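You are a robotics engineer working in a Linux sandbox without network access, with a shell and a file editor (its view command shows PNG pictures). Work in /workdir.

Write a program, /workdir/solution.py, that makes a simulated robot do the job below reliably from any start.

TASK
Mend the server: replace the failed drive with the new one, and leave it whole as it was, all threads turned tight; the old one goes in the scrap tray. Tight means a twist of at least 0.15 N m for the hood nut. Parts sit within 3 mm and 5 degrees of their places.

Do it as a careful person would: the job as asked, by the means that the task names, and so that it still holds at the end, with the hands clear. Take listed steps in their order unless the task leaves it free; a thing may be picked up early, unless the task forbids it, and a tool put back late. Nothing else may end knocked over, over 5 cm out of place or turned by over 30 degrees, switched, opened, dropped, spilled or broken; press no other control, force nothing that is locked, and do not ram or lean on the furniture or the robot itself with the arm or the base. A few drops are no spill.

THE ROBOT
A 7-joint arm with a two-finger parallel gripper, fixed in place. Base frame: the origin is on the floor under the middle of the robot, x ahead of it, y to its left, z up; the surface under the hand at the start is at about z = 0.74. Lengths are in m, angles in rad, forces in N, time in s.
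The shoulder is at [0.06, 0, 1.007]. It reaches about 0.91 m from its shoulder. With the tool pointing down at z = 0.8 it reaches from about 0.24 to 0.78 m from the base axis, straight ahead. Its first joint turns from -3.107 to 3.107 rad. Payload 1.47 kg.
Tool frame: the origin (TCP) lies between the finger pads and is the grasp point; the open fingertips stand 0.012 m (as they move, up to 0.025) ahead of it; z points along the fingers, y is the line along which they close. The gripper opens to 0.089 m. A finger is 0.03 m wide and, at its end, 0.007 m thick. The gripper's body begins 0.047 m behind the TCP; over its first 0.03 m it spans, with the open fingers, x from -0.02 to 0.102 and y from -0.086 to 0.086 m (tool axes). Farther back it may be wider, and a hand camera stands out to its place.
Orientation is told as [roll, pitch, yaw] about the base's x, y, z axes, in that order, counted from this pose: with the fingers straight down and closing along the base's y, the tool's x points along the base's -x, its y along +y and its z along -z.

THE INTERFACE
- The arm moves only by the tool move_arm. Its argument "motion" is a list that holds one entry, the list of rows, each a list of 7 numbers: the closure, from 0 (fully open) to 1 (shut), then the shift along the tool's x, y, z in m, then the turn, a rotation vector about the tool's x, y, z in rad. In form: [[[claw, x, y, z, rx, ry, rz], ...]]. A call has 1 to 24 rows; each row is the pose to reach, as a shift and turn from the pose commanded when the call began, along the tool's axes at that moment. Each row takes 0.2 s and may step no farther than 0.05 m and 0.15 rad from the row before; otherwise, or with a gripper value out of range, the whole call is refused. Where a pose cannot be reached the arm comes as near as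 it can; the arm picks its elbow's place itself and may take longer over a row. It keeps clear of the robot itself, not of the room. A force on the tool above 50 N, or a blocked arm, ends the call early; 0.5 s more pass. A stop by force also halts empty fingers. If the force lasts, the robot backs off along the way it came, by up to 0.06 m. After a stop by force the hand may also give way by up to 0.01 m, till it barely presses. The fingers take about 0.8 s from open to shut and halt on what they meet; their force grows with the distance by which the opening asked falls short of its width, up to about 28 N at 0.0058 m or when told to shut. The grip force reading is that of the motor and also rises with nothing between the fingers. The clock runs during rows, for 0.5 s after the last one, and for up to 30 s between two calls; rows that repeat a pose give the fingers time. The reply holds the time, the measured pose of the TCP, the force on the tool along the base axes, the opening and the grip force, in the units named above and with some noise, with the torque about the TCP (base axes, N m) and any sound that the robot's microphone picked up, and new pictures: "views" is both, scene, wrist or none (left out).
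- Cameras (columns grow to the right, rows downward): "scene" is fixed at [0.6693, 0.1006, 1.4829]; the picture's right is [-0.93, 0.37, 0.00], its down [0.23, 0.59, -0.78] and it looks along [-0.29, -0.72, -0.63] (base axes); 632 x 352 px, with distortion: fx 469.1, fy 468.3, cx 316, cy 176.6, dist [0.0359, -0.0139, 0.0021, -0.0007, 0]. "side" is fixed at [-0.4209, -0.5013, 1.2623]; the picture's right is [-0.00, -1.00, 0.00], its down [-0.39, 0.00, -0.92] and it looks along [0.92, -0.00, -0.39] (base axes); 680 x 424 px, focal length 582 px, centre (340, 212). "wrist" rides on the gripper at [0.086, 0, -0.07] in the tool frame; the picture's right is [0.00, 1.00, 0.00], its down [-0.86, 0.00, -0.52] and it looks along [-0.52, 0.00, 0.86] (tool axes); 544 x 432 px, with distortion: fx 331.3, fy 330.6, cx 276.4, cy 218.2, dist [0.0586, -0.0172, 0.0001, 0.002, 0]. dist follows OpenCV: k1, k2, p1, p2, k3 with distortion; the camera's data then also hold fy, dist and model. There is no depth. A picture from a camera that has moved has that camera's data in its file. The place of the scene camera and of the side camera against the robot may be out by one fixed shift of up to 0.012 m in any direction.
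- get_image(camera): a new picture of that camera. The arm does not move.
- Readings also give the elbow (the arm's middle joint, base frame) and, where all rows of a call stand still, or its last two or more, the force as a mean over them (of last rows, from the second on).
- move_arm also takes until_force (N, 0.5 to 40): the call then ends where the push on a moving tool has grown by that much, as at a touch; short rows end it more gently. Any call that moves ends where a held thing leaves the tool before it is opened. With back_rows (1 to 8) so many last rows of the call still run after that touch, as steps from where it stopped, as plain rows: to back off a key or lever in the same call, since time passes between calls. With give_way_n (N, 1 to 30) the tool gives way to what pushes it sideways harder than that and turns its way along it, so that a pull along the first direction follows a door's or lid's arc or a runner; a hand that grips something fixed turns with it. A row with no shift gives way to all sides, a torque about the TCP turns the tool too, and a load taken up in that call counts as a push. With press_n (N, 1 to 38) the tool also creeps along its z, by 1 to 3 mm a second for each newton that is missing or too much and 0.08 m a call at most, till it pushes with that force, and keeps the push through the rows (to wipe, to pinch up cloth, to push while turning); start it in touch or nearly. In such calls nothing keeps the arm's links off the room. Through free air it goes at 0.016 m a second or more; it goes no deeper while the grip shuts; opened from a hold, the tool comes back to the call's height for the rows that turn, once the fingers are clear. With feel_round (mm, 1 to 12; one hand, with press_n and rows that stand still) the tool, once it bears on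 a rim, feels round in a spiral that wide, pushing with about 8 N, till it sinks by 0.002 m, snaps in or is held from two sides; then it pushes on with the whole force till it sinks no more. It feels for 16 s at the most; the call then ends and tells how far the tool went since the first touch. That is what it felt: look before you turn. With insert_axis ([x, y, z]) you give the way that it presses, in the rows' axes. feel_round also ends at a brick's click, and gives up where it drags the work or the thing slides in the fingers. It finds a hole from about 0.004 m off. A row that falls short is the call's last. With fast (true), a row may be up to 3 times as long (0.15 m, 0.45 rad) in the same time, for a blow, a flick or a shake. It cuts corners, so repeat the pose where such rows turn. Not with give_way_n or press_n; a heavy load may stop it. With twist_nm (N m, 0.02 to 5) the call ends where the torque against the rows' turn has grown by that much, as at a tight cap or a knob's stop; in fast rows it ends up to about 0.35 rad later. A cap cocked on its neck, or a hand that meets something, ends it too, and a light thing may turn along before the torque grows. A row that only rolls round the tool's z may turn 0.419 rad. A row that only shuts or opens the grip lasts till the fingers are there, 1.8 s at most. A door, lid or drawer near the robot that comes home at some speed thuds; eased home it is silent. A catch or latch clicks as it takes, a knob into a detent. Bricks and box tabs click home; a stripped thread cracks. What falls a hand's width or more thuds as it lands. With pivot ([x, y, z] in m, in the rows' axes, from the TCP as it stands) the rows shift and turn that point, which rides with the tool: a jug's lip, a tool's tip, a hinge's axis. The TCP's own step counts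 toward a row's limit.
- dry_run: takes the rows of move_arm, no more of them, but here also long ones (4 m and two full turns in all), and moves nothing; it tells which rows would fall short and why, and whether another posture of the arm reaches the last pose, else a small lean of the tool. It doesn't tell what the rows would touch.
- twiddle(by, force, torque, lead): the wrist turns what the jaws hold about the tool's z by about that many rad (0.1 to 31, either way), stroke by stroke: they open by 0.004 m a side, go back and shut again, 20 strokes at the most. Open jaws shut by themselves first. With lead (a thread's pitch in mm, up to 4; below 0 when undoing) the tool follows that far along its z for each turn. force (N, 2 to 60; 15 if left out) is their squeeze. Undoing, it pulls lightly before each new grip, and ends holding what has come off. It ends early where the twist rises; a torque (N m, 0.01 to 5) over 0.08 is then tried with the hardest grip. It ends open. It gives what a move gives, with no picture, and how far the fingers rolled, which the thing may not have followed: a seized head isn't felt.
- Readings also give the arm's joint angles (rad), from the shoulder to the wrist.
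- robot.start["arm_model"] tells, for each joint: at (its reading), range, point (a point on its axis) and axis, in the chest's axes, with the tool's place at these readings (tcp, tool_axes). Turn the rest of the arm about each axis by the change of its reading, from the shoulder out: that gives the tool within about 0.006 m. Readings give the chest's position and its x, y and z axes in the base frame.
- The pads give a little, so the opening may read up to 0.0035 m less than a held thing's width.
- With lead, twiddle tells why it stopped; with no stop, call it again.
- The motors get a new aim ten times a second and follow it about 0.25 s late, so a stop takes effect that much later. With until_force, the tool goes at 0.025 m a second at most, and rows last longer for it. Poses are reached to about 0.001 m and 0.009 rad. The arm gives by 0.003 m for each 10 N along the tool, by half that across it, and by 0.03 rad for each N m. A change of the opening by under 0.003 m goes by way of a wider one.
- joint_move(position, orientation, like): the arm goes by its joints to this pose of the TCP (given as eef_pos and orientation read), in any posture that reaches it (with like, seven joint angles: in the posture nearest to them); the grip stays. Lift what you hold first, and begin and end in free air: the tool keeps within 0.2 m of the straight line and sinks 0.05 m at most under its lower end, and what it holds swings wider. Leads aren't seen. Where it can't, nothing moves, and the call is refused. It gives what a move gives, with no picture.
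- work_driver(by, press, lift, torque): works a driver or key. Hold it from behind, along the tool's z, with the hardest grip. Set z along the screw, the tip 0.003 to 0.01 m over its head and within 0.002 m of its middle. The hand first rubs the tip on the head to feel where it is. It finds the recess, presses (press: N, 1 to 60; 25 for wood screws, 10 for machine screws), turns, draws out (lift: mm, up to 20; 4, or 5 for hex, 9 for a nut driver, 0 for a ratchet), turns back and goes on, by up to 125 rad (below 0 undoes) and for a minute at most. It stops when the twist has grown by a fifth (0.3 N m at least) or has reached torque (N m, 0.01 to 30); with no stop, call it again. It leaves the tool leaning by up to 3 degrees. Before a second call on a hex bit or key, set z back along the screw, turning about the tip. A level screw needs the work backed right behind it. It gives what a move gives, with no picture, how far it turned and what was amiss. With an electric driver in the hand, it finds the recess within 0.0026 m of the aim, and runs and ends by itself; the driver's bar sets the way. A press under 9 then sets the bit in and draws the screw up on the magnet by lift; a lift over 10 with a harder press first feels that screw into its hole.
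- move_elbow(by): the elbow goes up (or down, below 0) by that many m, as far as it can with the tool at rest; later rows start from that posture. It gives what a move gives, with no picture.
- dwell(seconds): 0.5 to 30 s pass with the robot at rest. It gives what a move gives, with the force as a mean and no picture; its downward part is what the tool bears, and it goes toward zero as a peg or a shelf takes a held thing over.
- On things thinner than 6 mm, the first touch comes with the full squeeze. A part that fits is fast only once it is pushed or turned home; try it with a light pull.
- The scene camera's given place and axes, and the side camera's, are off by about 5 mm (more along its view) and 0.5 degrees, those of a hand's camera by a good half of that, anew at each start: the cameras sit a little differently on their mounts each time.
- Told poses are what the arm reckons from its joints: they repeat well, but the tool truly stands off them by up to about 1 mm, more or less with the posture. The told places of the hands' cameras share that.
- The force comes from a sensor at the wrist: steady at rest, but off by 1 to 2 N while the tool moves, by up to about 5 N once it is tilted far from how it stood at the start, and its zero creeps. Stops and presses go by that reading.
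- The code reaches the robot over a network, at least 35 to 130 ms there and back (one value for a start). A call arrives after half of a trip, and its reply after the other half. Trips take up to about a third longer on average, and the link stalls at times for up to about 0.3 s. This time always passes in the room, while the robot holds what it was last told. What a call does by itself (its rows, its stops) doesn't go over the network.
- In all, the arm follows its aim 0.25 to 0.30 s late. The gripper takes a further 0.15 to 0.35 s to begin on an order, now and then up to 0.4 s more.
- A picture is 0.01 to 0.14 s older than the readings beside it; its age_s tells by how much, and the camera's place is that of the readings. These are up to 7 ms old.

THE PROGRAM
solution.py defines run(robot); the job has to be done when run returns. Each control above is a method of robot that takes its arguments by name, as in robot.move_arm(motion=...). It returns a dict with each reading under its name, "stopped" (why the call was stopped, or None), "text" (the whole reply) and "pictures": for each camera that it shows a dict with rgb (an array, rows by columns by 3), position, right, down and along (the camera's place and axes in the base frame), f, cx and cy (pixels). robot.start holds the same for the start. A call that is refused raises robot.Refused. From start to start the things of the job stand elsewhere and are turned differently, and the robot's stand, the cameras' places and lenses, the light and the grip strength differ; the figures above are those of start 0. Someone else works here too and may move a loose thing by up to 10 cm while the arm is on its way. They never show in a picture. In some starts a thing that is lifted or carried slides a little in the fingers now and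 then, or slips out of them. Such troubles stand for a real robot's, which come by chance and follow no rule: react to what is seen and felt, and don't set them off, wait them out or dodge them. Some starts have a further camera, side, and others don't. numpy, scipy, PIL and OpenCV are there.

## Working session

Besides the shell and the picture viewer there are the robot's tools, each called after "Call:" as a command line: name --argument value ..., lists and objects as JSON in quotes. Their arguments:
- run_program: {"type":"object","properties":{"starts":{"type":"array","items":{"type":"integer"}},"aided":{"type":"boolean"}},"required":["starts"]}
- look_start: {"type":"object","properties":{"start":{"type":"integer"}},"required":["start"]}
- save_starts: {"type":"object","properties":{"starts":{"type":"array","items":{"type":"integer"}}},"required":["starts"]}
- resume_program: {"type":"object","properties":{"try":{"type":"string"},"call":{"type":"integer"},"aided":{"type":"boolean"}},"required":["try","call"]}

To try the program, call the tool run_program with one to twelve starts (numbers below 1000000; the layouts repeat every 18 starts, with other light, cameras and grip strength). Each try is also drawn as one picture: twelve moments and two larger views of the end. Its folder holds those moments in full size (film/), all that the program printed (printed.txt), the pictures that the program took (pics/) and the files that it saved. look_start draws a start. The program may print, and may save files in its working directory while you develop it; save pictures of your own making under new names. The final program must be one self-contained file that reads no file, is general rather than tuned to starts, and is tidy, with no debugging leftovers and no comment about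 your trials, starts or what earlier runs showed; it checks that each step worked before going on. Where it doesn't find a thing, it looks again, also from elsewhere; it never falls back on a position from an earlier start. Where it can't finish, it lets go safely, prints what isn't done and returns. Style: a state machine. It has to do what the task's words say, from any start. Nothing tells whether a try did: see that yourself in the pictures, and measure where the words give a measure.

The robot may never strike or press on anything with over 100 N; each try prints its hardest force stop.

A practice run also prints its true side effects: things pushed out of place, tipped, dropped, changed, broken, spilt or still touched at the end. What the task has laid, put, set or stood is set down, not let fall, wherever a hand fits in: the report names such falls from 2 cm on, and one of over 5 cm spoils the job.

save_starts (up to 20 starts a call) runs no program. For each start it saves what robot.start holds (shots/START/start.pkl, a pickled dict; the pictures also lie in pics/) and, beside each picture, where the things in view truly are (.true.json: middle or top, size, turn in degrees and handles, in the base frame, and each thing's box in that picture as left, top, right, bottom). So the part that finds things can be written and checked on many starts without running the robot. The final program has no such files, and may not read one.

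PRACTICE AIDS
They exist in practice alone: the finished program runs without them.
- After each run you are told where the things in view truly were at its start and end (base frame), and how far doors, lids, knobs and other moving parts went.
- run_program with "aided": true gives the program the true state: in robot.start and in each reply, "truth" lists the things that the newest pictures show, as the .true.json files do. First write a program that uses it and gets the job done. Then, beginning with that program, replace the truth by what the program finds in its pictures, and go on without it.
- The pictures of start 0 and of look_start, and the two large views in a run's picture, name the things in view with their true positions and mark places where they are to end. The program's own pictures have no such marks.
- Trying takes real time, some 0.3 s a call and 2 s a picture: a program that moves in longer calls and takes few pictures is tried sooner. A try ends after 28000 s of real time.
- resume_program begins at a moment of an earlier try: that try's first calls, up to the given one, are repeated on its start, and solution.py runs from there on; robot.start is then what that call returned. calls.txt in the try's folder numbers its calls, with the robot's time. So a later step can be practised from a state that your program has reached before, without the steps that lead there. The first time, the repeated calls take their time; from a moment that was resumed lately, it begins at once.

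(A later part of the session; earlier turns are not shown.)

Call:
run_program --starts '[300,301,302,303,304,305,306,307,308,309,310,311]'

```text
start 300: the program ran to its end; ended at 665 s after 201 calls; force stops 0; side effects: none; picture: runs/038_start300/film.png
truly, at the start (base frame, m): server hood middle [0.406, -0.477, 0.879], turned -135.0 degrees; drive middle [0.314, -0.625, 0.81], turned -135.0 degrees; hood nut middle [0.363, -0.519, 0.899], turned -135.0 degrees; scrap tray top [0.151, -0.632, 0.752], turned -45.0 degrees
truly, at the end (base frame, m): server hood middle [0.406, -0.477, 0.879], turned -135.0 degrees; drive middle [0.407, -0.475, 0.822], turned -135.0 degrees; hood nut middle [0.363, -0.519, 0.899], turned 20.0 degrees; failed drive middle [0.151, -0.633, 0.76], turned 134.0 degrees; scrap tray top [0.151, -0.632, 0.752], turned -45.0 degrees; server middle [0.406, -0.477, 0.825], turned -135.0 degrees; brown work board middle [0.392, -0.463, 0.761], turned -135.0 degrees; scrap tray middle [0.151, -0.632, 0.762], turned -45.0 degrees; leaflet middle [0.654, -0.631, 0.873], turned -132.0 degrees
Job done.

start 301: the program ran to its end; ended at 661 s after 201 calls; force stops 0; side effects: none; picture: runs/038_start301/film.png
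truly, at the start (base frame, m): server hood middle [0.477, -0.406, 0.879], turned -135.0 degrees; drive middle [0.385, -0.554, 0.81], turned -135.0 degrees; hood nut middle [0.434, -0.448, 0.899], turned -135.0 degrees; scrap tray top [0.222, -0.561, 0.752], turned -45.0 degrees; scrap tray middle [0.222, -0.561, 0.762], turned -45.0 degrees; server middle [0.477, -0.406, 0.825], turned -135.0 degrees; brown work board middle [0.462, -0.392, 0.761], turned -135.0 degrees
truly, at the end (base frame, m): server hood middle [0.477, -0.406, 0.879], turned -135.0 degrees; drive middle [0.478, -0.404, 0.822], turned -135.0 degrees; hood nut middle [0.434, -0.448, 0.899], turned 20.0 degrees; failed drive middle [0.223, -0.564, 0.76], turned 137.0 degrees; scrap tray top [0.222, -0.561, 0.752], turned -45.0 degrees; server middle [0.476, -0.406, 0.825], turned -135.0 degrees; brown work board middle [0.462, -0.392, 0.761], turned -135.0 degrees; scrap tray middle [0.222, -0.561, 0.762], turned -45.0 degrees; leaflet middle [0.754, -0.571, 0.873], turned -131.0 degrees
Job done.

start 302: the program ran to its end; ended at 742 s after 254 calls; force stops 0; side effects: none; picture: runs/038_start302/film.png
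truly, at the start (base frame, m): server hood middle [0.406, -0.406, 0.879], turned -135.0 degrees; drive middle [0.314, -0.554, 0.81], turned -135.0 degrees; hood nut middle [0.363, -0.448, 0.899], turned -135.0 degrees; scrap tray top [0.151, -0.561, 0.752], turned -45.0 degrees; scrap tray middle [0.151, -0.561, 0.762], turned -45.0 degrees
truly, at the end (base frame, m): server hood middle [0.406, -0.406, 0.879], turned -135.0 degrees; drive middle [0.407, -0.405, 0.822], turned -135.0 degrees; hood nut middle [0.363, -0.448, 0.899], turned 36.0 degrees; failed drive middle [0.151, -0.563, 0.76], turned 130.0 degrees; scrap tray top [0.151, -0.561, 0.752], turned -45.0 degrees; server middle [0.406, -0.406, 0.825], turned -135.0 degrees; brown work board middle [0.392, -0.392, 0.761], turned -135.0 degrees; leaflet middle [0.595, -0.641, 0.873], turned -141.0 degrees; scrap tray middle [0.151, -0.561, 0.762], turned -45.0 degrees
Trying to put it in the empty bay: the drive has slid in the fingers and needs a new grip
Trying to fetch the new drive: the part isn't in the fingers
Job done.

start 303: the program ran to its end; ended at 668 s after 201 calls; force stops 0; side effects: none; picture: runs/038_start303/film.png
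truly, at the start (base frame, m): server hood middle [0.477, -0.406, 0.879], turned -135.0 degrees; drive middle [0.385, -0.554, 0.81], turned -135.0 degrees; hood nut middle [0.434, -0.448, 0.899], turned -135.0 degrees; scrap tray top [0.222, -0.561, 0.752], turned -45.0 degrees; scrap tray middle [0.222, -0.561, 0.762], turned -45.0 degrees; server middle [0.477, -0.406, 0.825], turned -135.0 degrees
truly, at the end (base frame, m): server hood middle [0.476, -0.406, 0.879], turned -135.0 degrees; drive middle [0.478, -0.405, 0.822], turned -135.0 degrees; hood nut middle [0.434, -0.448, 0.899], turned 15.0 degrees; failed drive middle [0.225, -0.562, 0.76], turned 166.0 degrees; scrap tray top [0.222, -0.562, 0.752], turned -45.0 degrees; server middle [0.476, -0.406, 0.825], turned -135.0 degrees; brown work board middle [0.462, -0.392, 0.761], turned -135.0 degrees; scrap tray middle [0.222, -0.562, 0.762], turned -45.0 degrees; leaflet middle [0.648, -0.688, 0.873], turned -138.0 degrees
Job done.

start 304: the program ran to its end; ended at 1075 s after 356 calls; force stops 0; side effects: none; picture: runs/038_start304/film.png
truly, at the start (base frame, m): server hood middle [0.406, -0.335, 0.879], turned -135.0 degrees; drive middle [0.314, -0.484, 0.81], turned -135.0 degrees; hood nut middle [0.363, -0.378, 0.899], turned -135.0 degrees; scrap tray top [0.151, -0.491, 0.752], turned -45.0 degrees; scrap tray middle [0.151, -0.491, 0.762], turned -45.0 degrees
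truly, at the end (base frame, m): server hood middle [0.59, -0.157, 0.779], turned -114.0 degrees; drive middle [0.448, -0.293, 0.822], turned -135.0 degrees; drive middle [0.428, -0.313, 0.822], turned -135.0 degrees; drive middle [0.314, -0.484, 0.81], turned -135.0 degrees; drive middle [0.387, -0.354, 0.822], turned -135.0 degrees; hood nut middle [0.23, -0.37, 0.757], turned 46.0 degrees; failed drive middle [0.407, -0.334, 0.822], turned -135.0 degrees; scrap tray top [0.151, -0.491, 0.752], turned -45.0 degrees; server middle [0.406, -0.335, 0.825], turned -135.0 degrees; brown work board middle [0.392, -0.321, 0.761], turned -135.0 degrees
Trying to put the hood aside: the part isn't in the fingers
Trying to lift the hood off: the hood lies awkwardly
Trying to lift the hood off: the hood lies awkwardly
Trying to set that part down better: the part isn't in the fingers
Trying to lift the hood off: the hood lies awkwardly
Trying to lift the hood off: the hood lies awkwardly
Trying to lift the hood off: the hood lies awkwardly
Trying to lift the hood off: the hood lies awkwardly
Trying to lift the hood off: the hood lies awkwardly
Trying to lift the hood off: the hood lies awkwardly
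Trying to lift a part that lies awkwardly: the part isn't in the fingers
Trying to lift the hood off: the hood lies awkwardly
Not done: lift the hood off; put the hood aside; pull the failed drive; lay it in the scrap tray; fetch the new drive; put it in the empty bay; press the drives home; fetch the hood; put the hood back on; fetch the nut; set it on the stud; screw it down; turn it tight

start 305: the program ran to its end; ended at 669 s after 205 calls; force stops 0; side effects: none; picture: runs/038_start305/film.png
truly, at the start (base frame, m): server hood middle [0.335, -0.406, 0.879], turned -135.0 degrees; drive middle [0.243, -0.554, 0.81], turned -135.0 degrees; hood nut middle [0.293, -0.448, 0.899], turned -135.0 degrees; scrap tray top [0.08, -0.561, 0.752], turned -45.0 degrees; server middle [0.335, -0.406, 0.825], turned -135.0 degrees; brown work board middle [0.321, -0.392, 0.761], turned -135.0 degrees
truly, at the end (base frame, m): server hood middle [0.335, -0.406, 0.879], turned -135.0 degrees; drive middle [0.337, -0.405, 0.822], turned -135.0 degrees; hood nut middle [0.293, -0.448, 0.899], turned 20.0 degrees; failed drive middle [0.081, -0.562, 0.76], turned 142.0 degrees; scrap tray top [0.081, -0.561, 0.752], turned -45.0 degrees; server middle [0.335, -0.406, 0.825], turned -135.0 degrees; brown work board middle [0.321, -0.392, 0.761], turned -135.0 degrees; scrap tray middle [0.081, -0.561, 0.762], turned -45.0 degrees; leaflet middle [0.602, -0.602, 0.873], turned -140.0 degrees
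Job done.

start 306: the program ran to its end; ended at 661 s after 200 calls; force stops 0; side effects: none; picture: runs/038_start306/film.png
truly, at the start (base frame, m): server hood middle [0.406, -0.477, 0.879], turned -135.0 degrees; drive middle [0.314, -0.625, 0.81], turned -135.0 degrees; hood nut middle [0.363, -0.519, 0.899], turned -135.0 degrees; scrap tray top [0.257, -0.699, 0.752], turned 144.0 degrees
truly, at the end (base frame, m): server hood middle [0.406, -0.477, 0.879], turned -135.0 degrees; drive middle [0.407, -0.475, 0.822], turned -135.0 degrees; hood nut middle [0.363, -0.519, 0.899], turned 18.0 degrees; failed drive middle [0.258, -0.7, 0.76], turned 151.0 degrees; scrap tray top [0.257, -0.699, 0.752], turned 144.0 degrees; server middle [0.406, -0.477, 0.825], turned -135.0 degrees; brown work board middle [0.392, -0.463, 0.761], turned -135.0 degrees; scrap tray middle [0.257, -0.699, 0.762], turned 144.0 degrees; leaflet middle [0.692, -0.631, 0.873], turned -142.0 degrees
Job done.

start 307: the program ran to its end; ended at 790 s after 254 calls; force stops 0; side effects: none; picture: runs/038_start307/film.png
truly, at the start (base frame, m): server hood middle [0.441, -0.512, 0.879], turned -135.0 degrees; drive middle [0.349, -0.661, 0.81], turned -135.0 degrees; hood nut middle [0.399, -0.554, 0.899], turned -135.0 degrees; scrap tray top [0.187, -0.668, 0.752], turned -45.0 degrees; scrap tray middle [0.187, -0.668, 0.762], turned -45.0 degrees
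truly, at the end (base frame, m): server hood middle [0.441, -0.512, 0.879], turned -135.0 degrees; drive middle [0.443, -0.51, 0.822], turned -135.0 degrees; hood nut middle [0.399, -0.554, 0.899], turned 4.0 degrees; failed drive middle [0.188, -0.668, 0.76], turned 150.0 degrees; scrap tray top [0.187, -0.667, 0.752], turned -45.0 degrees; server middle [0.441, -0.512, 0.825], turned -135.0 degrees; brown work board middle [0.427, -0.498, 0.761], turned -135.0 degrees; scrap tray middle [0.187, -0.667, 0.762], turned -45.0 degrees; leaflet middle [0.635, -0.783, 0.873], turned -141.0 degrees
Trying to lift the hood off: the part isn't in the fingers
Trying to fetch the hood: the hood isn't where it should be
Job done.

start 308: the program ran to its end; ended at 690 s after 217 calls; force stops 0; side effects: none; picture: runs/038_start308/film.png
truly, at the start (base frame, m): server hood middle [0.3, -0.441, 0.879], turned -135.0 degrees; drive middle [0.208, -0.59, 0.81], turned -135.0 degrees; hood nut middle [0.257, -0.484, 0.899], turned -135.0 degrees; scrap tray top [0.045, -0.597, 0.752], turned -45.0 degrees; server middle [0.3, -0.441, 0.825], turned -135.0 degrees; scrap tray middle [0.045, -0.597, 0.762], turned -45.0 degrees; brown work board middle [0.286, -0.427, 0.761], turned -135.0 degrees
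truly, at the end (base frame, m): server hood middle [0.3, -0.442, 0.879], turned -135.0 degrees; drive middle [0.301, -0.44, 0.822], turned -135.0 degrees; hood nut middle [0.257, -0.484, 0.899], turned 21.0 degrees; failed drive middle [0.047, -0.598, 0.76], turned 151.0 degrees; scrap tray top [0.045, -0.597, 0.752], turned -45.0 degrees; server middle [0.3, -0.441, 0.825], turned -135.0 degrees; brown work board middle [0.286, -0.427, 0.761], turned -135.0 degrees; scrap tray middle [0.045, -0.597, 0.762], turned -45.0 degrees; leaflet middle [0.572, -0.561, 0.873], turned -136.0 degrees
Job done.

start 309: the program ran to its end; ended at 672 s after 200 calls; force stops 0; side effects: none; picture: runs/038_start309/film.png
truly, at the start (base frame, m): server hood middle [0.441, -0.512, 0.879], turned -135.0 degrees; drive middle [0.349, -0.661, 0.81], turned -135.0 degrees; hood nut middle [0.399, -0.554, 0.899], turned -135.0 degrees; scrap tray top [0.187, -0.668, 0.752], turned -45.0 degrees; server middle [0.441, -0.512, 0.825], turned -135.0 degrees; brown work board middle [0.427, -0.498, 0.761], turned -135.0 degrees
truly, at the end (base frame, m): server hood middle [0.441, -0.512, 0.879], turned -135.0 degrees; drive middle [0.442, -0.511, 0.822], turned -135.0 degrees; hood nut middle [0.398, -0.554, 0.899], turned -1.0 degrees; failed drive middle [0.187, -0.668, 0.76], turned 145.0 degrees; scrap tray top [0.187, -0.668, 0.752], turned -45.0 degrees; server middle [0.441, -0.512, 0.825], turned -135.0 degrees; brown work board middle [0.427, -0.498, 0.761], turned -135.0 degrees; scrap tray middle [0.187, -0.668, 0.762], turned -45.0 degrees; leaflet middle [0.714, -0.682, 0.873], turned -136.0 degrees
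Job done.

start 310: the program ran to its end; ended at 739 s after 233 calls; force stops 0; side effects: none; picture: runs/038_start310/film.png
truly, at the start (base frame, m): server hood middle [0.406, -0.406, 0.879], turned -135.0 degrees; drive middle [0.314, -0.554, 0.81], turned -135.0 degrees; hood nut middle [0.363, -0.448, 0.899], turned -135.0 degrees; scrap tray top [0.151, -0.561, 0.752], turned -45.0 degrees; scrap tray middle [0.151, -0.561, 0.762], turned -45.0 degrees
truly, at the end (base frame, m): server hood middle [0.406, -0.406, 0.879], turned -135.0 degrees; drive middle [0.407, -0.404, 0.822], turned -135.0 degrees; hood nut middle [0.363, -0.448, 0.899], turned 19.0 degrees; failed drive middle [0.152, -0.563, 0.76], turned 145.0 degrees; scrap tray top [0.151, -0.561, 0.752], turned -45.0 degrees; server middle [0.406, -0.406, 0.825], turned -135.0 degrees; brown work board middle [0.392, -0.392, 0.761], turned -135.0 degrees; leaflet middle [0.543, -0.684, 0.873], turned -129.0 degrees; scrap tray middle [0.151, -0.561, 0.762], turned -45.0 degrees
Trying to put the hood back on: the part isn't in the fingers
Job done.

start 311: the program ran to its end; ended at 669 s after 199 calls; force stops 0; side effects: none; picture: runs/038_start311/film.png
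truly, at the start (base frame, m): server hood middle [0.441, -0.512, 0.879], turned -135.0 degrees; drive middle [0.349, -0.661, 0.81], turned -135.0 degrees; hood nut middle [0.399, -0.554, 0.899], turned -135.0 degrees; scrap tray top [0.187, -0.668, 0.752], turned -45.0 degrees; server middle [0.441, -0.512, 0.825], turned -135.0 degrees; scrap tray middle [0.187, -0.668, 0.762], turned -45.0 degrees; brown work board middle [0.427, -0.498, 0.761], turned -135.0 degrees
truly, at the end (base frame, m): server hood middle [0.441, -0.512, 0.879], turned -135.0 degrees; drive middle [0.442, -0.511, 0.822], turned -135.0 degrees; hood nut middle [0.399, -0.554, 0.899], turned 18.0 degrees; failed drive middle [0.187, -0.669, 0.76], turned 140.0 degrees; scrap tray top [0.186, -0.668, 0.752], turned -45.0 degrees; server middle [0.441, -0.512, 0.825], turned -135.0 degrees; brown work board middle [0.427, -0.498, 0.761], turned -135.0 degrees; scrap tray middle [0.186, -0.668, 0.762], turned -45.0 degrees; leaflet middle [0.709, -0.684, 0.873], turned -125.0 degrees
Job done.
```

```bash
cd /workdir && cat src/b_job.py | sed -n 520,820p
```

```text
    def let_go(self, clearance=0.015):
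        self.places[self.part], self.part = self.held_pose(), None
        self.arm.open(min(self.grip.width + clearance, FULL_OPENING))

    def note_loss(self):
        """The part that the hand was after isn't in it, and so has to be searched for."""
        if self.part:
            self.lost.add(self.part)
            self.let_go()

    def set_down(self, target):
        """Sets the held part down. If it has swung further than the hand can make up for, its
        lowest point goes down first, and the rest is lowered about that."""
        def above(height):
            points = (turn @ self.held)(part.points)
            low = points[:, 2] < points[:, 2].min() + 0.002
            return Pose((target(part.points) - points)[low].mean(0), turn.R).raised(height)

        part = self.part
        self.fly_over(target @ self.grip.tool)
        self.see_held()
        grip = Grip(self.held.inverse(), self.grip.width)
        if self.crowding(part, target.raised(0.008), grip) == math.inf:
            grip = self.grip
        turn = Pose((0, 0, 0), target.R @ grip.tool.R)
        self.travel(above(0.04))
        self.arm.feel(above(0.012), step=0.005)
        self.arm.feel(above(-0.004), step=0.002)
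        swing = Rotation.from_matrix(target.R @ self.see_held().R.T).as_rotvec() @ turn.R[:, 1]
        steps = round(abs(swing) / 0.12)
        for _ in range(steps):
            self.held = Pose(PADS, rot(swing / steps * Y_AXIS)) @ Pose(PADS).inverse() @ self.held
            self.arm.feel(above(-0.002), step=0.003)
        if self.held_pose()(part.points)[:, 2].min() - target(part.points)[:, 2].min() > 0.01:
            raise Setback(f"the {part.name} doesn't come down where it should")
        self.let_go()
        self.places[part] = target
        self.rise()

    def park(self):
        """Puts the held part aside, and sees that it stands there."""
        part = self.part
        self.set_down(self.easiest(self.targets))
        self.confirm(part, math.inf)

    def seat(self, target, catch, force):
        """Lowers the held part into its place, at whose mouth it may catch that high above."""
        if not self.arm.ease_down(target.raised(catch + 0.002) @ self.held.inverse()):
            raise Setback(f"something is in the {self.part.name}'s way")
        self.arm.feel(target.raised(-0.006) @ self.held.inverse(), force, step=0.002)
        if self.see_held().p[2] - target.p[2] > catch / 2:
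            self.arm.feel_round(10)
            if self.see_held().p[2] - target.p[2] > catch / 2:
                raise Setback(f"the {self.part.name} doesn't go into its place")

    def take_nut(self):
        """Takes the nut, turning it off the stud if it is on it."""
        self.reach_for(NUT)
        axis = self.places[NUT].p[:2]
        if np.linalg.norm(axis - self.stud.p[:2]) < 0.005:
            for _ in range(6):
                if "come off" in self.arm.twiddle(-1):
                    break
                self.arm.go(hand((*axis, self.arm.pose.p[2]), self.arm.pose.yaw))
            else:
                raise Setback("the nut doesn't come off")
            self.held = self.grip.tool.inverse()
            self.places[NUT] = self.held_pose()
        self.lift(0.012)

    def put_back(self):
        """Puts what the hand still holds back where it came from."""
        if self.part:
            target = self.places[self.part] @ self.held.inverse()
            self.fly_over(target)
            self.arm.feel(target.raised(-0.003))
            self.note_loss()

    def withdraw(self):
        """Frees the hand and takes it clear."""
        for action in (self.put_back, self.note_loss, lambda: self.server and self.arm.go(
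                self.arm.aim.at_height(max(self.arm.aim.p[2], self.clear_height() + 0.08)))):
            try:
                action()
            except (Setback, self.robot.Refused) as trouble:
                print(f"Trying to take the hand clear: {trouble}")

    # -- the states

    def find_server(self):
        level = at(0, 0, TABLE_HEIGHT + BOARD_THICKNESS + SERVER_HEIGHT)
        fixed = [View(p) for name, p in self.robot.start["pictures"].items() if name != "wrist"]
        places = [pose.p for view in fixed if (pose := view.locate(CLOSED_SERVER, level, 0.8))]
        scene = fixed[0].camera
        centre = scene.p + scene.R[:, 2] * (TABLE_HEIGHT - scene.p[2]) / scene.R[2, 2]
        places += [(level @ at(0, 0, 0, azimuth(centre) + turn))((0.6, 0, 0))
                   for turn in (0, 0.5, -0.5)]
        for place in places:
            self.arm.swing(self.camera.aimed_at(place, 0.38, azimuth(-place)))
            self.server = self.camera.look().locate(CLOSED_SERVER, Pose(place), 0.3)
            if self.server:
                return
        raise Setback("the server isn't to be seen")

    def calibrate(self):
        overview = self.camera.aimed_at((0, 0, 0), 0.3, FACING)
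        sightings = []
        for stance in (overview, hand((0, -0.05, 0.11), 0), hand((STUD_X, 0, 0.09), FACING),
                       hand((0, -0.05, 0.11), math.pi)):
            self.travel(self.server @ stance)
            view = self.camera.look()
            pose = view.locate(CLOSED_SERVER, self.server, 0.03)
            if not pose:
                raise Setback("the hood isn't where it was seen")
            sightings.append((view, pose))
        self.server, miss = self.camera.calibrate(sightings, self.server)
        if miss > 0.5:
            raise Setback("the views of the hood don't agree")
        self.places = {NUT: self.stud.raised(NUT_HEIGHT), HOOD: self.server}

    def survey(self):
        self.stand = self.search_level(NEW_DRIVE, self.board @ at(0.18, 0, DRIVE_LENGTH))
        self.places[NEW_DRIVE] = self.stand
        self.places[TRAY] = self.search_level(TRAY, self.board @ at(0.27, 0, TRAY_HEIGHT))
        view = self.look_at(self.board @ at(*NUT.spot, 0), 0.36)
        points = self.board(grid(0.4, 0.16) - (0, 0.02, 0))
        self.board_shade = np.median(shade(view.colours(points)[view.shows(points)]), 0)

    def unscrew_nut(self):
        if self.find(NUT).p[2] < self.board.p[2] + 0.03 and not self.lies_in_tray(NUT):
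            return "lift_hood"
        self.targets = self.find_places(NUT)
        self.take_nut()

    def park_nut(self):
        self.park()

    def lift_hood(self):
        pose = self.find(HOOD)
        if is_upright(pose) and abs(pose.p[2] - self.board.p[2] - HOOD_HEIGHT) < 0.0025:
            return "pull_old_drive"
        self.targets = self.find_places(HOOD)
        self.reach_for(HOOD)
        self.lift(0.01)

    def park_hood(self):
        self.park()

    def pull_old_drive(self):
        if not self.bay:
            view = self.find_open_server()
            failed = [bay for bay in BAYS if is_red(view, self.server @ bay)]
            if len(failed) != 1:
                raise Setback("no drive has the red tab of a failed one")
            self.bay = failed[0]
            self.places[OLD_DRIVE] = self.server @ self.bay
        self.lost.add(TRAY)
        if self.lies_in_tray(OLD_DRIVE):
            return "fetch_new_drive"
        self.reach_for(OLD_DRIVE)
        self.lift(0.01)

    def scrap_old_drive(self):
        try:
            self.set_down(self.place_in_tray())
        finally:
            self.lost.add(TRAY)
        rim = self.find(TRAY)
        flat = levelled(self.places[OLD_DRIVE])
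        flat = flat.at_height(rim.p[2] + TRAY_WALL - TRAY_HEIGHT + 0.0085)
        view = self.look_at(rim, 0.3)
        self.places[OLD_DRIVE], share = fit([view], OLD_DRIVE.whole, flat, ON_A_LEVEL, (20, 10, 5, 2))
        if share < 0.6 or not self.lies_in_tray(OLD_DRIVE):
            self.lost.add(OLD_DRIVE)
            raise Setback("the drive isn't seen to lie in the tray")

    def fetch_new_drive(self):
        offset = (self.server @ self.bay).nudge_to(self.find(NEW_DRIVE))
        if (np.abs(offset) < (0.005, 0.005, 0.02, 0.1, 0.1, 0.2)).all():
            return "press_drives"
        self.reach_for(NEW_DRIVE)
        self.lift(0.008)

    def insert_new_drive(self):
        catch = DRIVE_LENGTH - TAB_LEVEL + DECK_LEVEL
        self.fly_over(self.server @ at(BESIDE_THE_SERVER, 0, 0) @ self.grip.tool)
        self.see_held()
        if np.linalg.norm((self.grip.tool @ self.held)(FOOT) - FOOT) > 0.005:
            self.targets = self.find_places(NEW_DRIVE)
            self.park()
            raise Setback("the drive has slid in the fingers and needs a new grip")
        self.server = self.look().locate(OPEN_SERVER, self.server, 0.11) or self.server
        target = self.server @ self.bay
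        self.travel(target.raised(catch + 0.03) @ self.held.inverse())
        self.arm.feel(target.raised(catch + 0.008) @ self.held.inverse())
        self.arm.feel(target.raised(catch + 0.002) @ self.held.inverse())
        self.arm.feel(target.raised(0.004) @ self.held.inverse(), 5)
        if self.held_pose().p[2] - target.p[2] > 0.03:
            self.arm.feel_round(8)
            if self.held_pose().p[2] - target.p[2] > 0.03:
                raise Setback("the drive doesn't go into its bay")
        self.let_go(0.004)

    def press_drives(self):
        """Presses on all the tabs, as the work beside a drive may have loosened it."""
        self.rise()
        self.arm.open(0.0)
        self.arm.heard_pop, heights = False, []
        presses = [self.server @ bay @ hand((0, 0, fingertip(0)), FACING) for bay in BAYS]
        self.travel(presses[0].raised(0.03))
        for press in presses:
            self.arm.feel(press.raised(0.02), step=0.005)
            self.arm.feel(press.raised(0.004))
            self.arm.go(press.raised(-0.008), 0.001, until_force=7)
            heights.append(self.arm.pose.p[2] - press.p[2])
            self.arm.go(press.raised(0.025))
        self.rise()
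        self.arm.open(0.03)
        view = self.find_open_server()
        if np.ptp(heights) > 0.002 or not is_green(view, self.server @ self.bay):
            self.lost.add(NEW_DRIVE)
            raise Setback("the new drive isn't level with the others")
        self.places[NEW_DRIVE] = self.server @ self.bay
        if self.arm.heard_pop:
            raise Setback("a drive has come loose")

    def fetch_hood(self):
        if self.arm.heard_pop:
            return "lift_hood"
        self.reach_for(HOOD)
        self.lift(0.015)

    def fit_hood(self):
        self.travel(self.server.raised(0.06) @ self.held.inverse())
        self.see_held()
        self.seat(self.server, 0.017, 5)
        self.let_go()
        self.rise()
        self.places[HOOD] = self.server
        self.confirm(HOOD, 0.003)
        if self.arm.heard_pop:
            raise Setback("a drive has come loose under the hood")

    def fetch_nut(self):
        self.take_nut()

    def start_nut(self):
        self.travel(self.stud.raised(0.09) @ NUT.grips[0].tool)
        self.see_held()
        self.tip = self.camera.look().locate(STUD, self.stud.raised(STUD_HEIGHT), 0.003)
        if not self.tip:
            raise Setback("the stud isn't to be seen")
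        target = self.tip.raised(THREAD_LENGTH + NUT_HEIGHT - STUD_HEIGHT)
        self.seat(at(*target.p, self.held_pose().yaw), STUD_HEIGHT - THREAD_LENGTH, 4)

    def run_nut_down(self):
        self.places[NUT], self.part = self.tip.raised(NUT_HEIGHT - STUD_HEIGHT), None
        for _ in range(6):
            if "torque asked" in self.arm.twiddle(1, torque=SNUG_TORQUE):
                return
            self.arm.go(hand((*self.tip.p[:2], self.server.p[2] + 0.03), self.arm.pose.yaw))
        raise Setback("the nut doesn't come to a stop")

    def tighten_nut(self):
        seated, grip = self.places[NUT], NUT.grips[0]
        self.arm.go(seated.raised(0.002) @ grip.tool)
        self.arm.close(grip)
        tight = self.arm.twist(TIGHT_TORQUE)
        self.arm.open(grip.opening)
        if not tight:
            raise Setback("the nut doesn't come tight")
        self.travel(seated.raised(0.05) @ grip.tool)
        pose = recognise(self.camera.look(), NUT, [seated], UP_AND_DOWN)
        if not pose or abs(pose.p[2] - seated.p[2]) > 0.0025:
            self.lost.add(NUT)
            raise Setback("the nut isn't down on the hood")

    def lift_awkward_part(self):
        part = self.awkward
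        self.put_back()
        move = self.plan_move(part, self.find(part), self.find_places(part, part.sides))
        if not move:
            self.lost.add(part)
            raise Setback(f"there is no room to grip the {part.name}")
        grip, *self.targets = move
        self.reach_for(part, grip)
        self.lift(0.01)

    def set_part_right(self):
        self.set_down(self.targets[0])
        self.lost.add(self.awkward)


def run(robot):
    Job(robot).run()
```

```bash
cd /workdir && cp solution.py tmp/final_v7.py && mkdir -p tmp/src_v7 && cp src/*.py tmp/src_v7/ && ls runs/038_start304 runs/038_start304/pics | head -30; grep -n -i "twiddle\|twist" runs/038_start300/calls.txt | cut -c1-330; cat lg.sh sm.sh
```

```text
runs/038_start304:
calls.txt
film
film.png
pics
printed.txt
solution.py

runs/038_start304/pics:
000_scene.json
000_scene.png
000_side.json
000_side.png
000_wrist.json
000_wrist.png
002_wrist.json
002_wrist.png
005_wrist.json
005_wrist.png
008_wrist.json
008_wrist.png
010_wrist.json
010_wrist.png
013_wrist.json
013_wrist.png
015_wrist.json
015_wrist.png
018_wrist.json
018_wrist.png
021_wrist.json
27:27 106.8 s twiddle
29:29 169.7 s twiddle
31:31 215.4 s twiddle
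189:189 553.8 s twiddle
191:191 617.0 s twiddle
193:193 652.7 s twiddle
#!/bin/sh
# lg.sh run from to : compact log lines between call numbers
awk -v a=$2 -v b=$3 '/^[0-9]+ /{n=$1} n>=a && n<=b' runs/$1/log.txt | sed -e "s/{'until_force': \([0-9]*\)}/uf\1/; s/PIC None/PIC/; s/, /,/g; s/stopped in row/stop/" | cut -c1-${4:-190}
#!/bin/sh
# sm.sh run... : trouble summary of runs
for r in "$@"; do echo "## $r"; awk '/^[0-9]+ /{n=$1} /INJECT|!!|FOUND|PLAN|Traceback|Error/{print n ":" $0}' runs/$r/log.txt | sed 's/, /,/g; s/   / /; s/!! SETBACK/!!/' | cut -c1-${W:-165}; done
```

View /workdir/runs/038_start304/film.png

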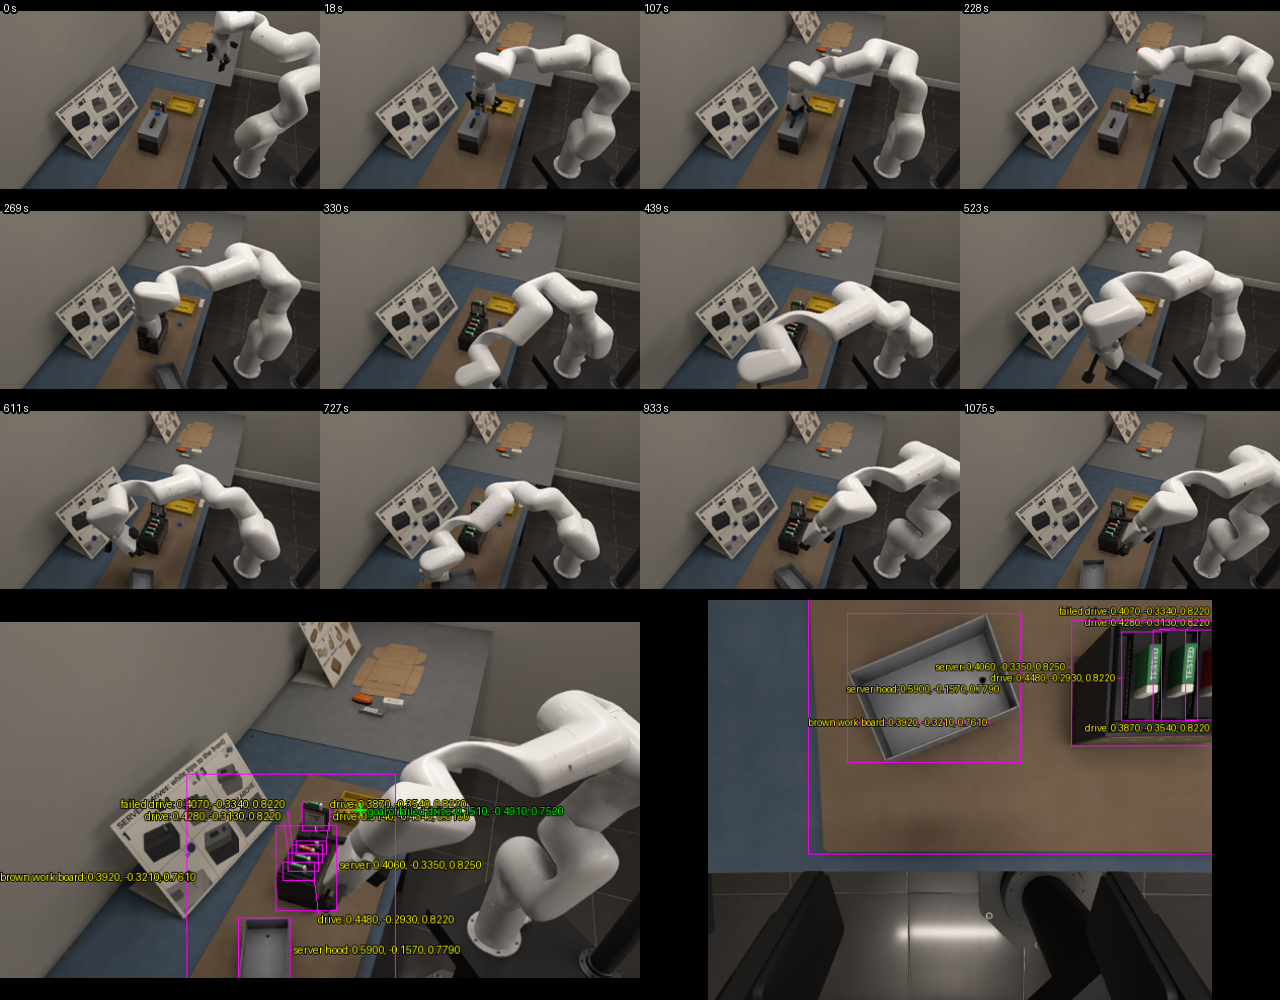

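```bash
cd /workdir && sed -n 1,440p src/a_vision.py
```

```text
"""Swaps the failed drive of a server for the new one.

A thing is found by matching a model of its edges to a picture. Each model has its origin in
the middle of the thing's top, with z up. The server's frame is that of its seated hood: x runs
along it toward the nut and y from its front to its back. Lengths are in m, angles in rad.
"""
import math
from collections import Counter, namedtuple
from dataclasses import dataclass
from enum import IntEnum
from functools import cache, cached_property, partial
from itertools import islice, product

import cv2
import numpy as np
from scipy.ndimage import distance_transform_edt, gaussian_filter1d, maximum_filter, minimum_filter
from scipy.spatial.transform import Rotation

UP = np.array([0.0, 0.0, 1.0])
RED, GREEN, BLUE = np.eye(3)
GREY = np.ones(3) / 3
YAWS = [k * math.pi / 6 for k in sorted(range(-5, 7), key=abs)]
CELL = 0.005

# The robot
FINGERS_DOWN = np.diag([-1.0, 1.0, -1.0])
SHOULDER = np.array([0.06, 0.0, 1.007])
WRIST, WRIST_OFFSET = (0, 0, -0.247), 0.076  # the forearm ends that far beside the tool's axis
REACH = 0.64  # from the shoulder to the forearm's end
FULL_OPENING = 0.089
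PADS = (0, 0, 0.015)  # the point of the tool about which a held thing swings
FACING = -math.pi / 2  # the hand's yaw against the server's, with the camera on the far side
TABLE_HEIGHT = 0.74

# The parts
BOARD_THICKNESS = 0.008
SERVER_HALF = (0.082, 0.052)
SERVER_HEIGHT = 0.142
HOOD_HEIGHT = 0.042
HANDLE_X = -0.004
STUD_X, STUD_HEIGHT = 0.06, 0.0128
NUT_RADIUS, NUT_HEIGHT, THREAD_LENGTH = 0.0126, 0.018, 0.006
KNURL_HEIGHT, BOSS_RADIUS = 0.0128, 0.008
BAYS_X = np.array([-0.06, -0.031, -0.002, 0.027])
TAB_LEVEL, DECK_LEVEL = -0.006, -0.038
DRIVE_LENGTH = 0.124
TRAY_HALF, TRAY_HEIGHT, TRAY_WALL = (0.058, 0.078), 0.028, 0.004
STAND_HEIGHT = 0.034


# ---------------------------------------------------------------- geometry

def rot(vector):
    return Rotation.from_rotvec(vector).as_matrix()


def unit(v):
    return v / np.maximum(np.linalg.norm(v, axis=-1, keepdims=True), 1e-12)


def wrap(angle):
    return (angle + math.pi) % math.tau - math.pi


def first(row):
    return row[0]


def azimuth(point):
    return math.atan2(point[1], point[0])


class Pose:
    """A place and a turn. Calling it maps points out of its frame, @ chains two poses."""

    def __init__(self, p, R=np.eye(3)):
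        self.p, self.R = np.array(p, float), np.array(R, float)

    def __call__(self, points):
        return np.asarray(points, float) @ self.R.T + self.p

    def __matmul__(self, other):
        return Pose(self(other.p), self.R @ other.R)

    def inverse(self):
        return Pose(-self.R.T @ self.p, self.R.T)

    def nudged(self, d):
        return self @ Pose(d[:3], rot(d[3:]))

    def nudge_to(self, other):
        step = self.inverse() @ other
        return np.r_[step.p, Rotation.from_matrix(step.R).as_rotvec()]

    def raised(self, height):
        return Pose(self.p + UP * height, self.R)

    def at_height(self, z):
        return self.raised(z - self.p[2])

    def upright(self):
        return at(*self.p, self.yaw)

    @property
    def yaw(self):
        return math.atan2(-self.R[0, 1], self.R[1, 1])


def at(x, y, z, yaw=0.0):
    """An upright pose."""
    return Pose((x, y, z), rot(UP * yaw))


def is_upright(pose):
    return pose.R[2, 2] > math.cos(0.01)


def hand(p, yaw, tilt=0.0):
    """A pose of the tool with the fingers down. A tilt above 0 raises the camera's side."""
    return Pose(p, rot(UP * yaw) @ rot((0, tilt, 0)) @ FINGERS_DOWN)


def fingertip(opening):
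    """How far the fingertips stand ahead of the TCP; they move on an arc."""
    return math.sqrt(0.055 ** 2 - (opening / 2 - 0.009) ** 2) - 0.03


def corner_at(corner, yaw, tilt, width):
    """The tool's pose that has the lower corner of the tilted fingertips at a point."""
    turn = hand((0, 0, 0), yaw, tilt)
    return Pose(corner - turn((-0.015 * np.sign(tilt), 0, fingertip(width))), turn.R)


def backed_off(tool, distance):
    """The tool drawn back as nearly upward as a thing between its fingers allows."""
    closing = tool.R[:, 1]
    return Pose(tool.p + distance * unit(UP - closing[2] * closing), tool.R)


def stretch(tool):
    """How far the forearm's end is from the shoulder."""
    x, y, z = tool.R.T @ (tool(WRIST) - SHOULDER)
    return math.hypot(math.hypot(x, y) - WRIST_OFFSET, z)


def within_reach(tool):
    """The tool drawn in on its level, as far as the arm's length asks."""
    inward = unit((SHOULDER - tool(WRIST)) * (1, 1, 0))
    for _ in range(5):
        tool = Pose(tool.p + max(stretch(tool) - REACH, 0) * inward, tool.R)
    return tool


def grid(half_x, half_y, z=0.0, spacing=0.01):
    xs, ys = (np.linspace(-h, h, 2 * math.ceil(h / spacing) + 1) for h in (half_x, half_y))
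    return np.stack(np.broadcast_arrays(*np.meshgrid(xs, ys), z), -1)


def block(half_x, half_y, top, bottom, x=0.0, y=0.0):
    """A box as its centre and its half sizes."""
    return np.array([(x, y, (top + bottom) / 2), (half_x, half_y, abs(top - bottom) / 2)])


def walls(half, top, bottom, thickness):
    x, y = np.array(half) - thickness / 2
    return [wall for side in (-1, 1)
            for wall in (block(thickness / 2, half[1], top, bottom, x=side * x),
                         block(half[0], thickness / 2, top, bottom, y=side * y))]


def points_in(blocks):
    return np.vstack([(centre + grid(half[0], half[1], z)).reshape(-1, 3)
                      for centre, half in blocks
                      for z in np.linspace(-half[2], half[2], math.ceil(half[2] / 0.005) + 1)])


def gaps(points, blocks):
    """How far each point is outside the nearest of the blocks."""
    return np.min([(np.abs(points - centre) - half).max(-1) for centre, half in blocks], 0)


def clearance(points, obstacles):
    """How far the points stay outside all of the obstacles, each a pose and its blocks."""
    return min(gaps(pose.inverse()(points), blocks).min() for pose, blocks in obstacles)


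def hidden(eye, points, blocks):
    """Which points any of the blocks hides from the eye."""
    rays = points - eye
    rays = np.where(np.abs(rays) < 1e-9, 1e-9, rays)
    ends = np.array([[(centre + side * half - eye) / rays for centre, half in blocks]
                     for side in (-1, 1)])
    near, far = ends.min(0).max(-1), ends.max(0).min(-1)
    return ((near < far) & (near < 0.99) & (far > 0)).any(0)


# ---------------------------------------------------------------- shapes

HOOD_SHELL = block(*SERVER_HALF, 0, -HOOD_HEIGHT)
HANDLE = block(0.028, 0.007, 0.022, 0, HANDLE_X)
HOOD_BLOCKS = [block(*SERVER_HALF, 0, -0.002), HANDLE, *walls(SERVER_HALF, 0, -HOOD_HEIGHT, 0.002)]
NUT_BLOCK = block(NUT_RADIUS, NUT_RADIUS, 0, -NUT_HEIGHT)
NUT_BLOCKS = [block(0.007, 0.007, -KNURL_HEIGHT, -NUT_HEIGHT),
              *(block(x, y, 0, -KNURL_HEIGHT)
                for x, y in ((NUT_RADIUS, 0.004), (0.0093, 0.0093), (0.004, NUT_RADIUS)))]
TAB = block(0.005, 0.01665, 0, -0.02, y=0.00335)
TAB_COVER = TAB + [[0], [0.004]]
WHITE_TIP = block(0.0049, 0.0033, 0, -0.02, y=-0.0166)
CASE = block(0.0085, 0.038, -0.02, -0.12)
LABELS = block(0.0085, 0.0341, -0.025, -0.114)
DRIVE_BLOCKS = [TAB, WHITE_TIP, CASE, block(0.006, 0.03, -0.12, -DRIVE_LENGTH)]
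STAND_BLOCKS = walls((0.015, 0.045), STAND_HEIGHT - DRIVE_LENGTH, -DRIVE_LENGTH, 0.005)
TRAY_BLOCKS = [block(*TRAY_HALF, TRAY_WALL - TRAY_HEIGHT, -TRAY_HEIGHT),
               *walls(TRAY_HALF, 0, -TRAY_HEIGHT, TRAY_WALL)]
BENCH_BLOCKS = [block(0.42, 0.178, -SERVER_HEIGHT, -0.3, y=-0.02),
                block(0.7, 0.4, -SERVER_HEIGHT - BOARD_THICKNESS, -0.3)]
SERVER_BLOCKS = [*walls(SERVER_HALF, -HOOD_HEIGHT - 0.002, -SERVER_HEIGHT, 0.012),
                 block(0.021, 0.048, DECK_LEVEL, -SERVER_HEIGHT, 0.058),
                 block(0.006, 0.006, -0.004, DECK_LEVEL, STUD_X),
                 block(0.002, 0.002, STUD_HEIGHT, -0.004, STUD_X)]
LEAFLET = Pose((0, 0.175, -0.15), rot((-0.6, 0, 0)))  # it leans back behind the board
LEAFLET_BLOCK = block(0.35, 0.1, 0.33, 0, y=0.1)
OFF_THE_TABLE = block(0.7, 0.2, -0.15, -0.155, y=-0.44)


def finger_blocks(opening):
    y, z = opening / 2, fingertip(opening)
    return [part for side in (-1, 1)
            for part in (block(0.015, 0.004, z, z - 0.01, y=side * (y + 0.004)),
                         block(0.015, 0.007, z - 0.01, z - 0.022, y=side * (y + 0.007)),
                         block(0.017, 0.012, z - 0.022, z - 0.08, y=side * (y + 0.02)))]


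@cache
def hand_points(opening):
    """Points in the fingers, and points in the gripper's body, the wrist and the camera."""
    body = [block(0.02, 0.05 + 0.4 * opening, -0.047, -0.08),
            block(0.05, 0.05, -0.08, -0.25, -0.008), block(0.02, 0.016, -0.062, -0.1, 0.085)]
    points = points_in(body)
    return points_in(finger_blocks(opening)), points[gaps(points, body) > -0.001]


# ---------------------------------------------------------------- edges
# A model gives the edges that show from an eye at a point of its frame, as rows of: a point,
# the edge's direction, the side that is brighter, and the mix of colours in which it is.

NO_EDGES = np.zeros((0, 12))


def line(a, b, bright, colour):
    a, b = np.array(a, float), np.array(b, float)
    n = max(4, int(np.linalg.norm(b - a) / 0.002))
    shares = np.arange(1, n + 1)[:, None] / (n + 1)
    return np.c_[a + shares * (b - a), np.tile([*unit(b - a), *bright, *colour], (n, 1))]


def circle(centre, radius, colour):
    angles = np.linspace(0, math.tau, 48, endpoint=False)
    out = np.c_[np.cos(angles), np.sin(angles), 0 * angles]
    return np.c_[centre + radius * out, np.cross(UP, out), -out, np.tile(colour, (48, 1))]


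def face(eye, box, colour, axis=None):
    """The rim of a box's face: the one across an axis, or else the one most toward the eye."""
    centre, half = box
    k = np.abs(eye - centre).argmax() if axis is None else axis
    middle = centre + np.sign(eye - centre) * half * np.eye(3)[k]
    u, v = np.delete(np.diag(half), k, 0)
    return np.vstack([line(middle + out - along, middle + out + along, -unit(out), colour)
                      for out, along in ((u, v), (-u, v), (v, u), (-v, u))])


def outline(eye, box, colour, crease=None):
    """The outline of a box, and the creases round its top."""
    (centre, half), axes, edges = box, np.eye(3), [NO_EDGES]
    for k, i, j in ((0, 1, 2), (1, 0, 2), (2, 0, 1)):
        for si, sj in ((1, 1), (-1, 1), (1, -1), (-1, -1)):
            middle = centre + si * half[i] * axes[i] + sj * half[j] * axes[j]
            ends = middle - half[k] * axes[k], middle + half[k] * axes[k]
            sees_i, sees_j = si * (eye - middle)[i] > 0, sj * (eye - middle)[j] > 0
            if sees_i != sees_j:
                edges.append(line(*ends, -si * axes[i] - sj * axes[j], colour))
            elif sees_i and crease is not None and j == 2 and sj > 0:
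                edges.append(line(*ends, -si * axes[i], crease))
    return np.vstack(edges)


def drum(eye, radius, top, bottom, colour, crease=None):
    """The outline of an upright cylinder, and the crease round its top."""
    edges = []
    for z, side in ((top, 1), (bottom, -1)):
        rim = circle((0, 0, z), radius, colour)
        sees_wall = (rim[:, 6:9] * (eye - rim[:, :3])).sum(1) < 0
        sees_end = side * (eye[2] - z) > 0
        if sees_end and side > 0 and crease is not None:
            edges.append(circle((0, 0, z), radius, crease)[sees_wall])
        rim[:, 8] = -side
        edges.append(rim[sees_wall != sees_end])
    if math.hypot(*eye[:2]) > radius:
        for side in (-1, 1):
            out = rot(UP * (azimuth(eye) + side * math.acos(radius / math.hypot(*eye[:2]))))[:, 0]
            edges.append(line(radius * out + UP * top, radius * out + UP * bottom, -out, colour))
    return np.vstack(edges)


def finger_edges(opening):
    z, y, edges = fingertip(opening) - 0.0011, opening / 2, []
    for side in (-1, 1):
        tip = [(0.015, side * (y + dy), z) for dy in (0.003, 0.0065)]
        flank = [(0.015, side * (y + 0.0075), z - dz) for dz in (0.001, 0.013)]
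        edges += [line(*tip, (0, 0, 1), GREY), line(*flank, (0, side, 0), GREY)]
    return np.vstack(edges)


def hood_top(eye):
    return face(eye, HOOD_SHELL, BLUE, 2)


def hood(eye):
    hole = circle((STUD_X, 0, 0), 0.0034, -BLUE)
    return np.vstack([face(eye, HOOD_SHELL, BLUE), hole if eye[2] > 0.03 else NO_EDGES])


def nut(eye):
    def clear_of(edges, radius, top, bottom):
        rays = edges[:, :3] + np.linspace(-0.03, 0.03, 61)[:, None, None] * unit(edges[:, :3] - eye)
        inside = (np.hypot(rays[..., 0], rays[..., 1]) < radius) & (rays[..., 2] < top - 0.0002)
        return edges[~(inside & (rays[..., 2] > bottom + 0.0002)).any(0)]

    knurl, boss = (NUT_RADIUS, 0, -KNURL_HEIGHT), (BOSS_RADIUS, -KNURL_HEIGHT, -NUT_HEIGHT)
    hole = circle((0, 0, 0 if eye[2] > 0 else -NUT_HEIGHT), 0.0032, -BLUE)
    return np.vstack([clear_of(drum(eye, *knurl, BLUE - RED, RED), *boss),
                      clear_of(drum(eye, *boss, BLUE - RED), *knurl),
                      hole if abs(unit(eye)[2]) > 0.6 else NO_EDGES])


def tab(colour, eye):
    edges = outline(eye, TAB, colour)
    return np.vstack([edges[edges[:, 1] > -0.0132], face(eye, WHITE_TIP, BLUE)])


def drive(colour, eye):
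    case, knob = outline(eye, CASE, -RED, BLUE), tab(colour, eye)
    label = face(eye, LABELS, GREY, 0) if abs(unit(eye - LABELS[0])[0]) > 0.35 else NO_EDGES
    return np.vstack([case[~hidden(eye, case[:, :3], [TAB, WHITE_TIP])], label,
                      knob[~hidden(eye, knob[:, :3], [CASE])]])


def open_server(eye):
    rim = face(eye, block(0.0818, 0.0523, -0.0435, -0.0435), -RED, 2)
    rim[(rim[:, 6:9] * (eye - rim[:, :3])).sum(1) < 0, 9:] = GREY
    collar = circle((STUD_X, 0, -0.004), 0.00665, GREY)
    tips = [face(eye, WHITE_TIP + [bay.p, (0, 0, 0)], BLUE, 2) for bay in BAYS]
    return np.vstack([rim, collar, *tips])


def stud_tip(eye):
    return circle((0, 0, 0), 0.0018, GREY)


def tray(eye):
    return face(eye, block(*TRAY_HALF, 0, 0), GREEN - BLUE, 2)


# ---------------------------------------------------------------- paints
# A shade is red and blue against green, and green: all as logarithms, less those of the work
# board. A thing's skin is rows of: a point, the area round it as a normal, and its paint.

SHADES = {"board": (0, 0, 0), "table": (-0.31, 0.32, -0.27), "yellow": (0, -0.62, 0.47),
          "dark grey": (-0.12, 0.15, -0.55), "pale grey": (-0.16, 0.19, 0.55),
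          "blue": (-0.5, 0.67, 0), "green": (-0.7, -0.18, -0.3), "red": (0.53, 0.14, -0.1)}
Paint = IntEnum("Paint", "dark pale grey blue green red", start=0)


def shade(colours):
    red, green, blue = np.moveaxis(np.log(colours + 8), -1, 0)
    return np.stack([red - green, blue - green, green], -1)


def box_skin(box, paint, spacing, axes=range(3)):
    (centre, half), rows = box, []
    for k in axes:
        counts = np.where(np.arange(3) == k, 1, np.ceil(2 * half / spacing)).astype(int)
        cells = (np.indices(counts).reshape(3, -1).T + 0.5) / counts * 2 - 1
        area = 4 * np.delete(half, k).prod() / len(cells)
        for normal in (np.eye(3)[k], -np.eye(3)[k]):
            rows += [(*centre + half * (cell + normal), *area * normal, paint) for cell in cells]
    return np.array(rows)


def drive_skin(paint):
    return np.vstack([box_skin(TAB, paint, 0.009), box_skin(WHITE_TIP, Paint.pale, 0.01),
                      box_skin(LABELS, Paint.pale, 0.016, [0]),
                      box_skin(CASE, Paint.dark, 0.014, [1, 2])])


def hood_skin():
    top = box_skin(HOOD_SHELL, Paint.pale, 0.02, [2])
    return np.vstack([top[top[:, 5] > 0], box_skin(HOOD_SHELL, Paint.grey, 0.02),
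                      box_skin(HANDLE, Paint.dark, 0.014)])


def has_handle(view, pose):
    handle = view.colours(pose(grid(0.015, 0.003, 0.018, 0.003) + (HANDLE_X, 0, 0)))
    return np.median(handle) < 0.75 * np.median(view.colours(pose(grid(0.07, 0.04))))


def has_nut(view, pose):
    return has_handle(view, pose) and is_blue(view, pose @ at(STUD_X, 0, NUT_HEIGHT))


def is_blue(view, pose):
    return view.tint(pose(grid(0.008, 0.008, -0.006, 0.004)), BLUE, RED) > 0.08


def is_green(view, pose):
    return view.tint(pose(grid(0.004, 0.014, 0, 0.002) + (0, 0.004, 0)), GREEN, RED) > 0.1


def is_red(view, pose):
    return view.tint(pose(grid(0.004, 0.014, 0, 0.002) + (0, 0.004, 0)), RED, GREEN) > 0.2


def has_tabs(view, pose):
    return sum(is_green(view, pose @ bay) for bay in BAYS) >= len(BAYS) - 1


def is_yellow(view, pose):
    return view.tint(pose(grid(0.05, 0.07, -0.02)), GREEN, BLUE) > 0.2


def any_colour(view, pose):
    return True


# ---------------------------------------------------------------- the things

BAYS = [at(x, 0, TAB_LEVEL) for x in BAYS_X]
X_AXIS, Y_AXIS, _ = np.eye(3)
UPRIGHT, UPSIDE_DOWN = np.eye(3), rot(math.pi * X_AXIS)
```

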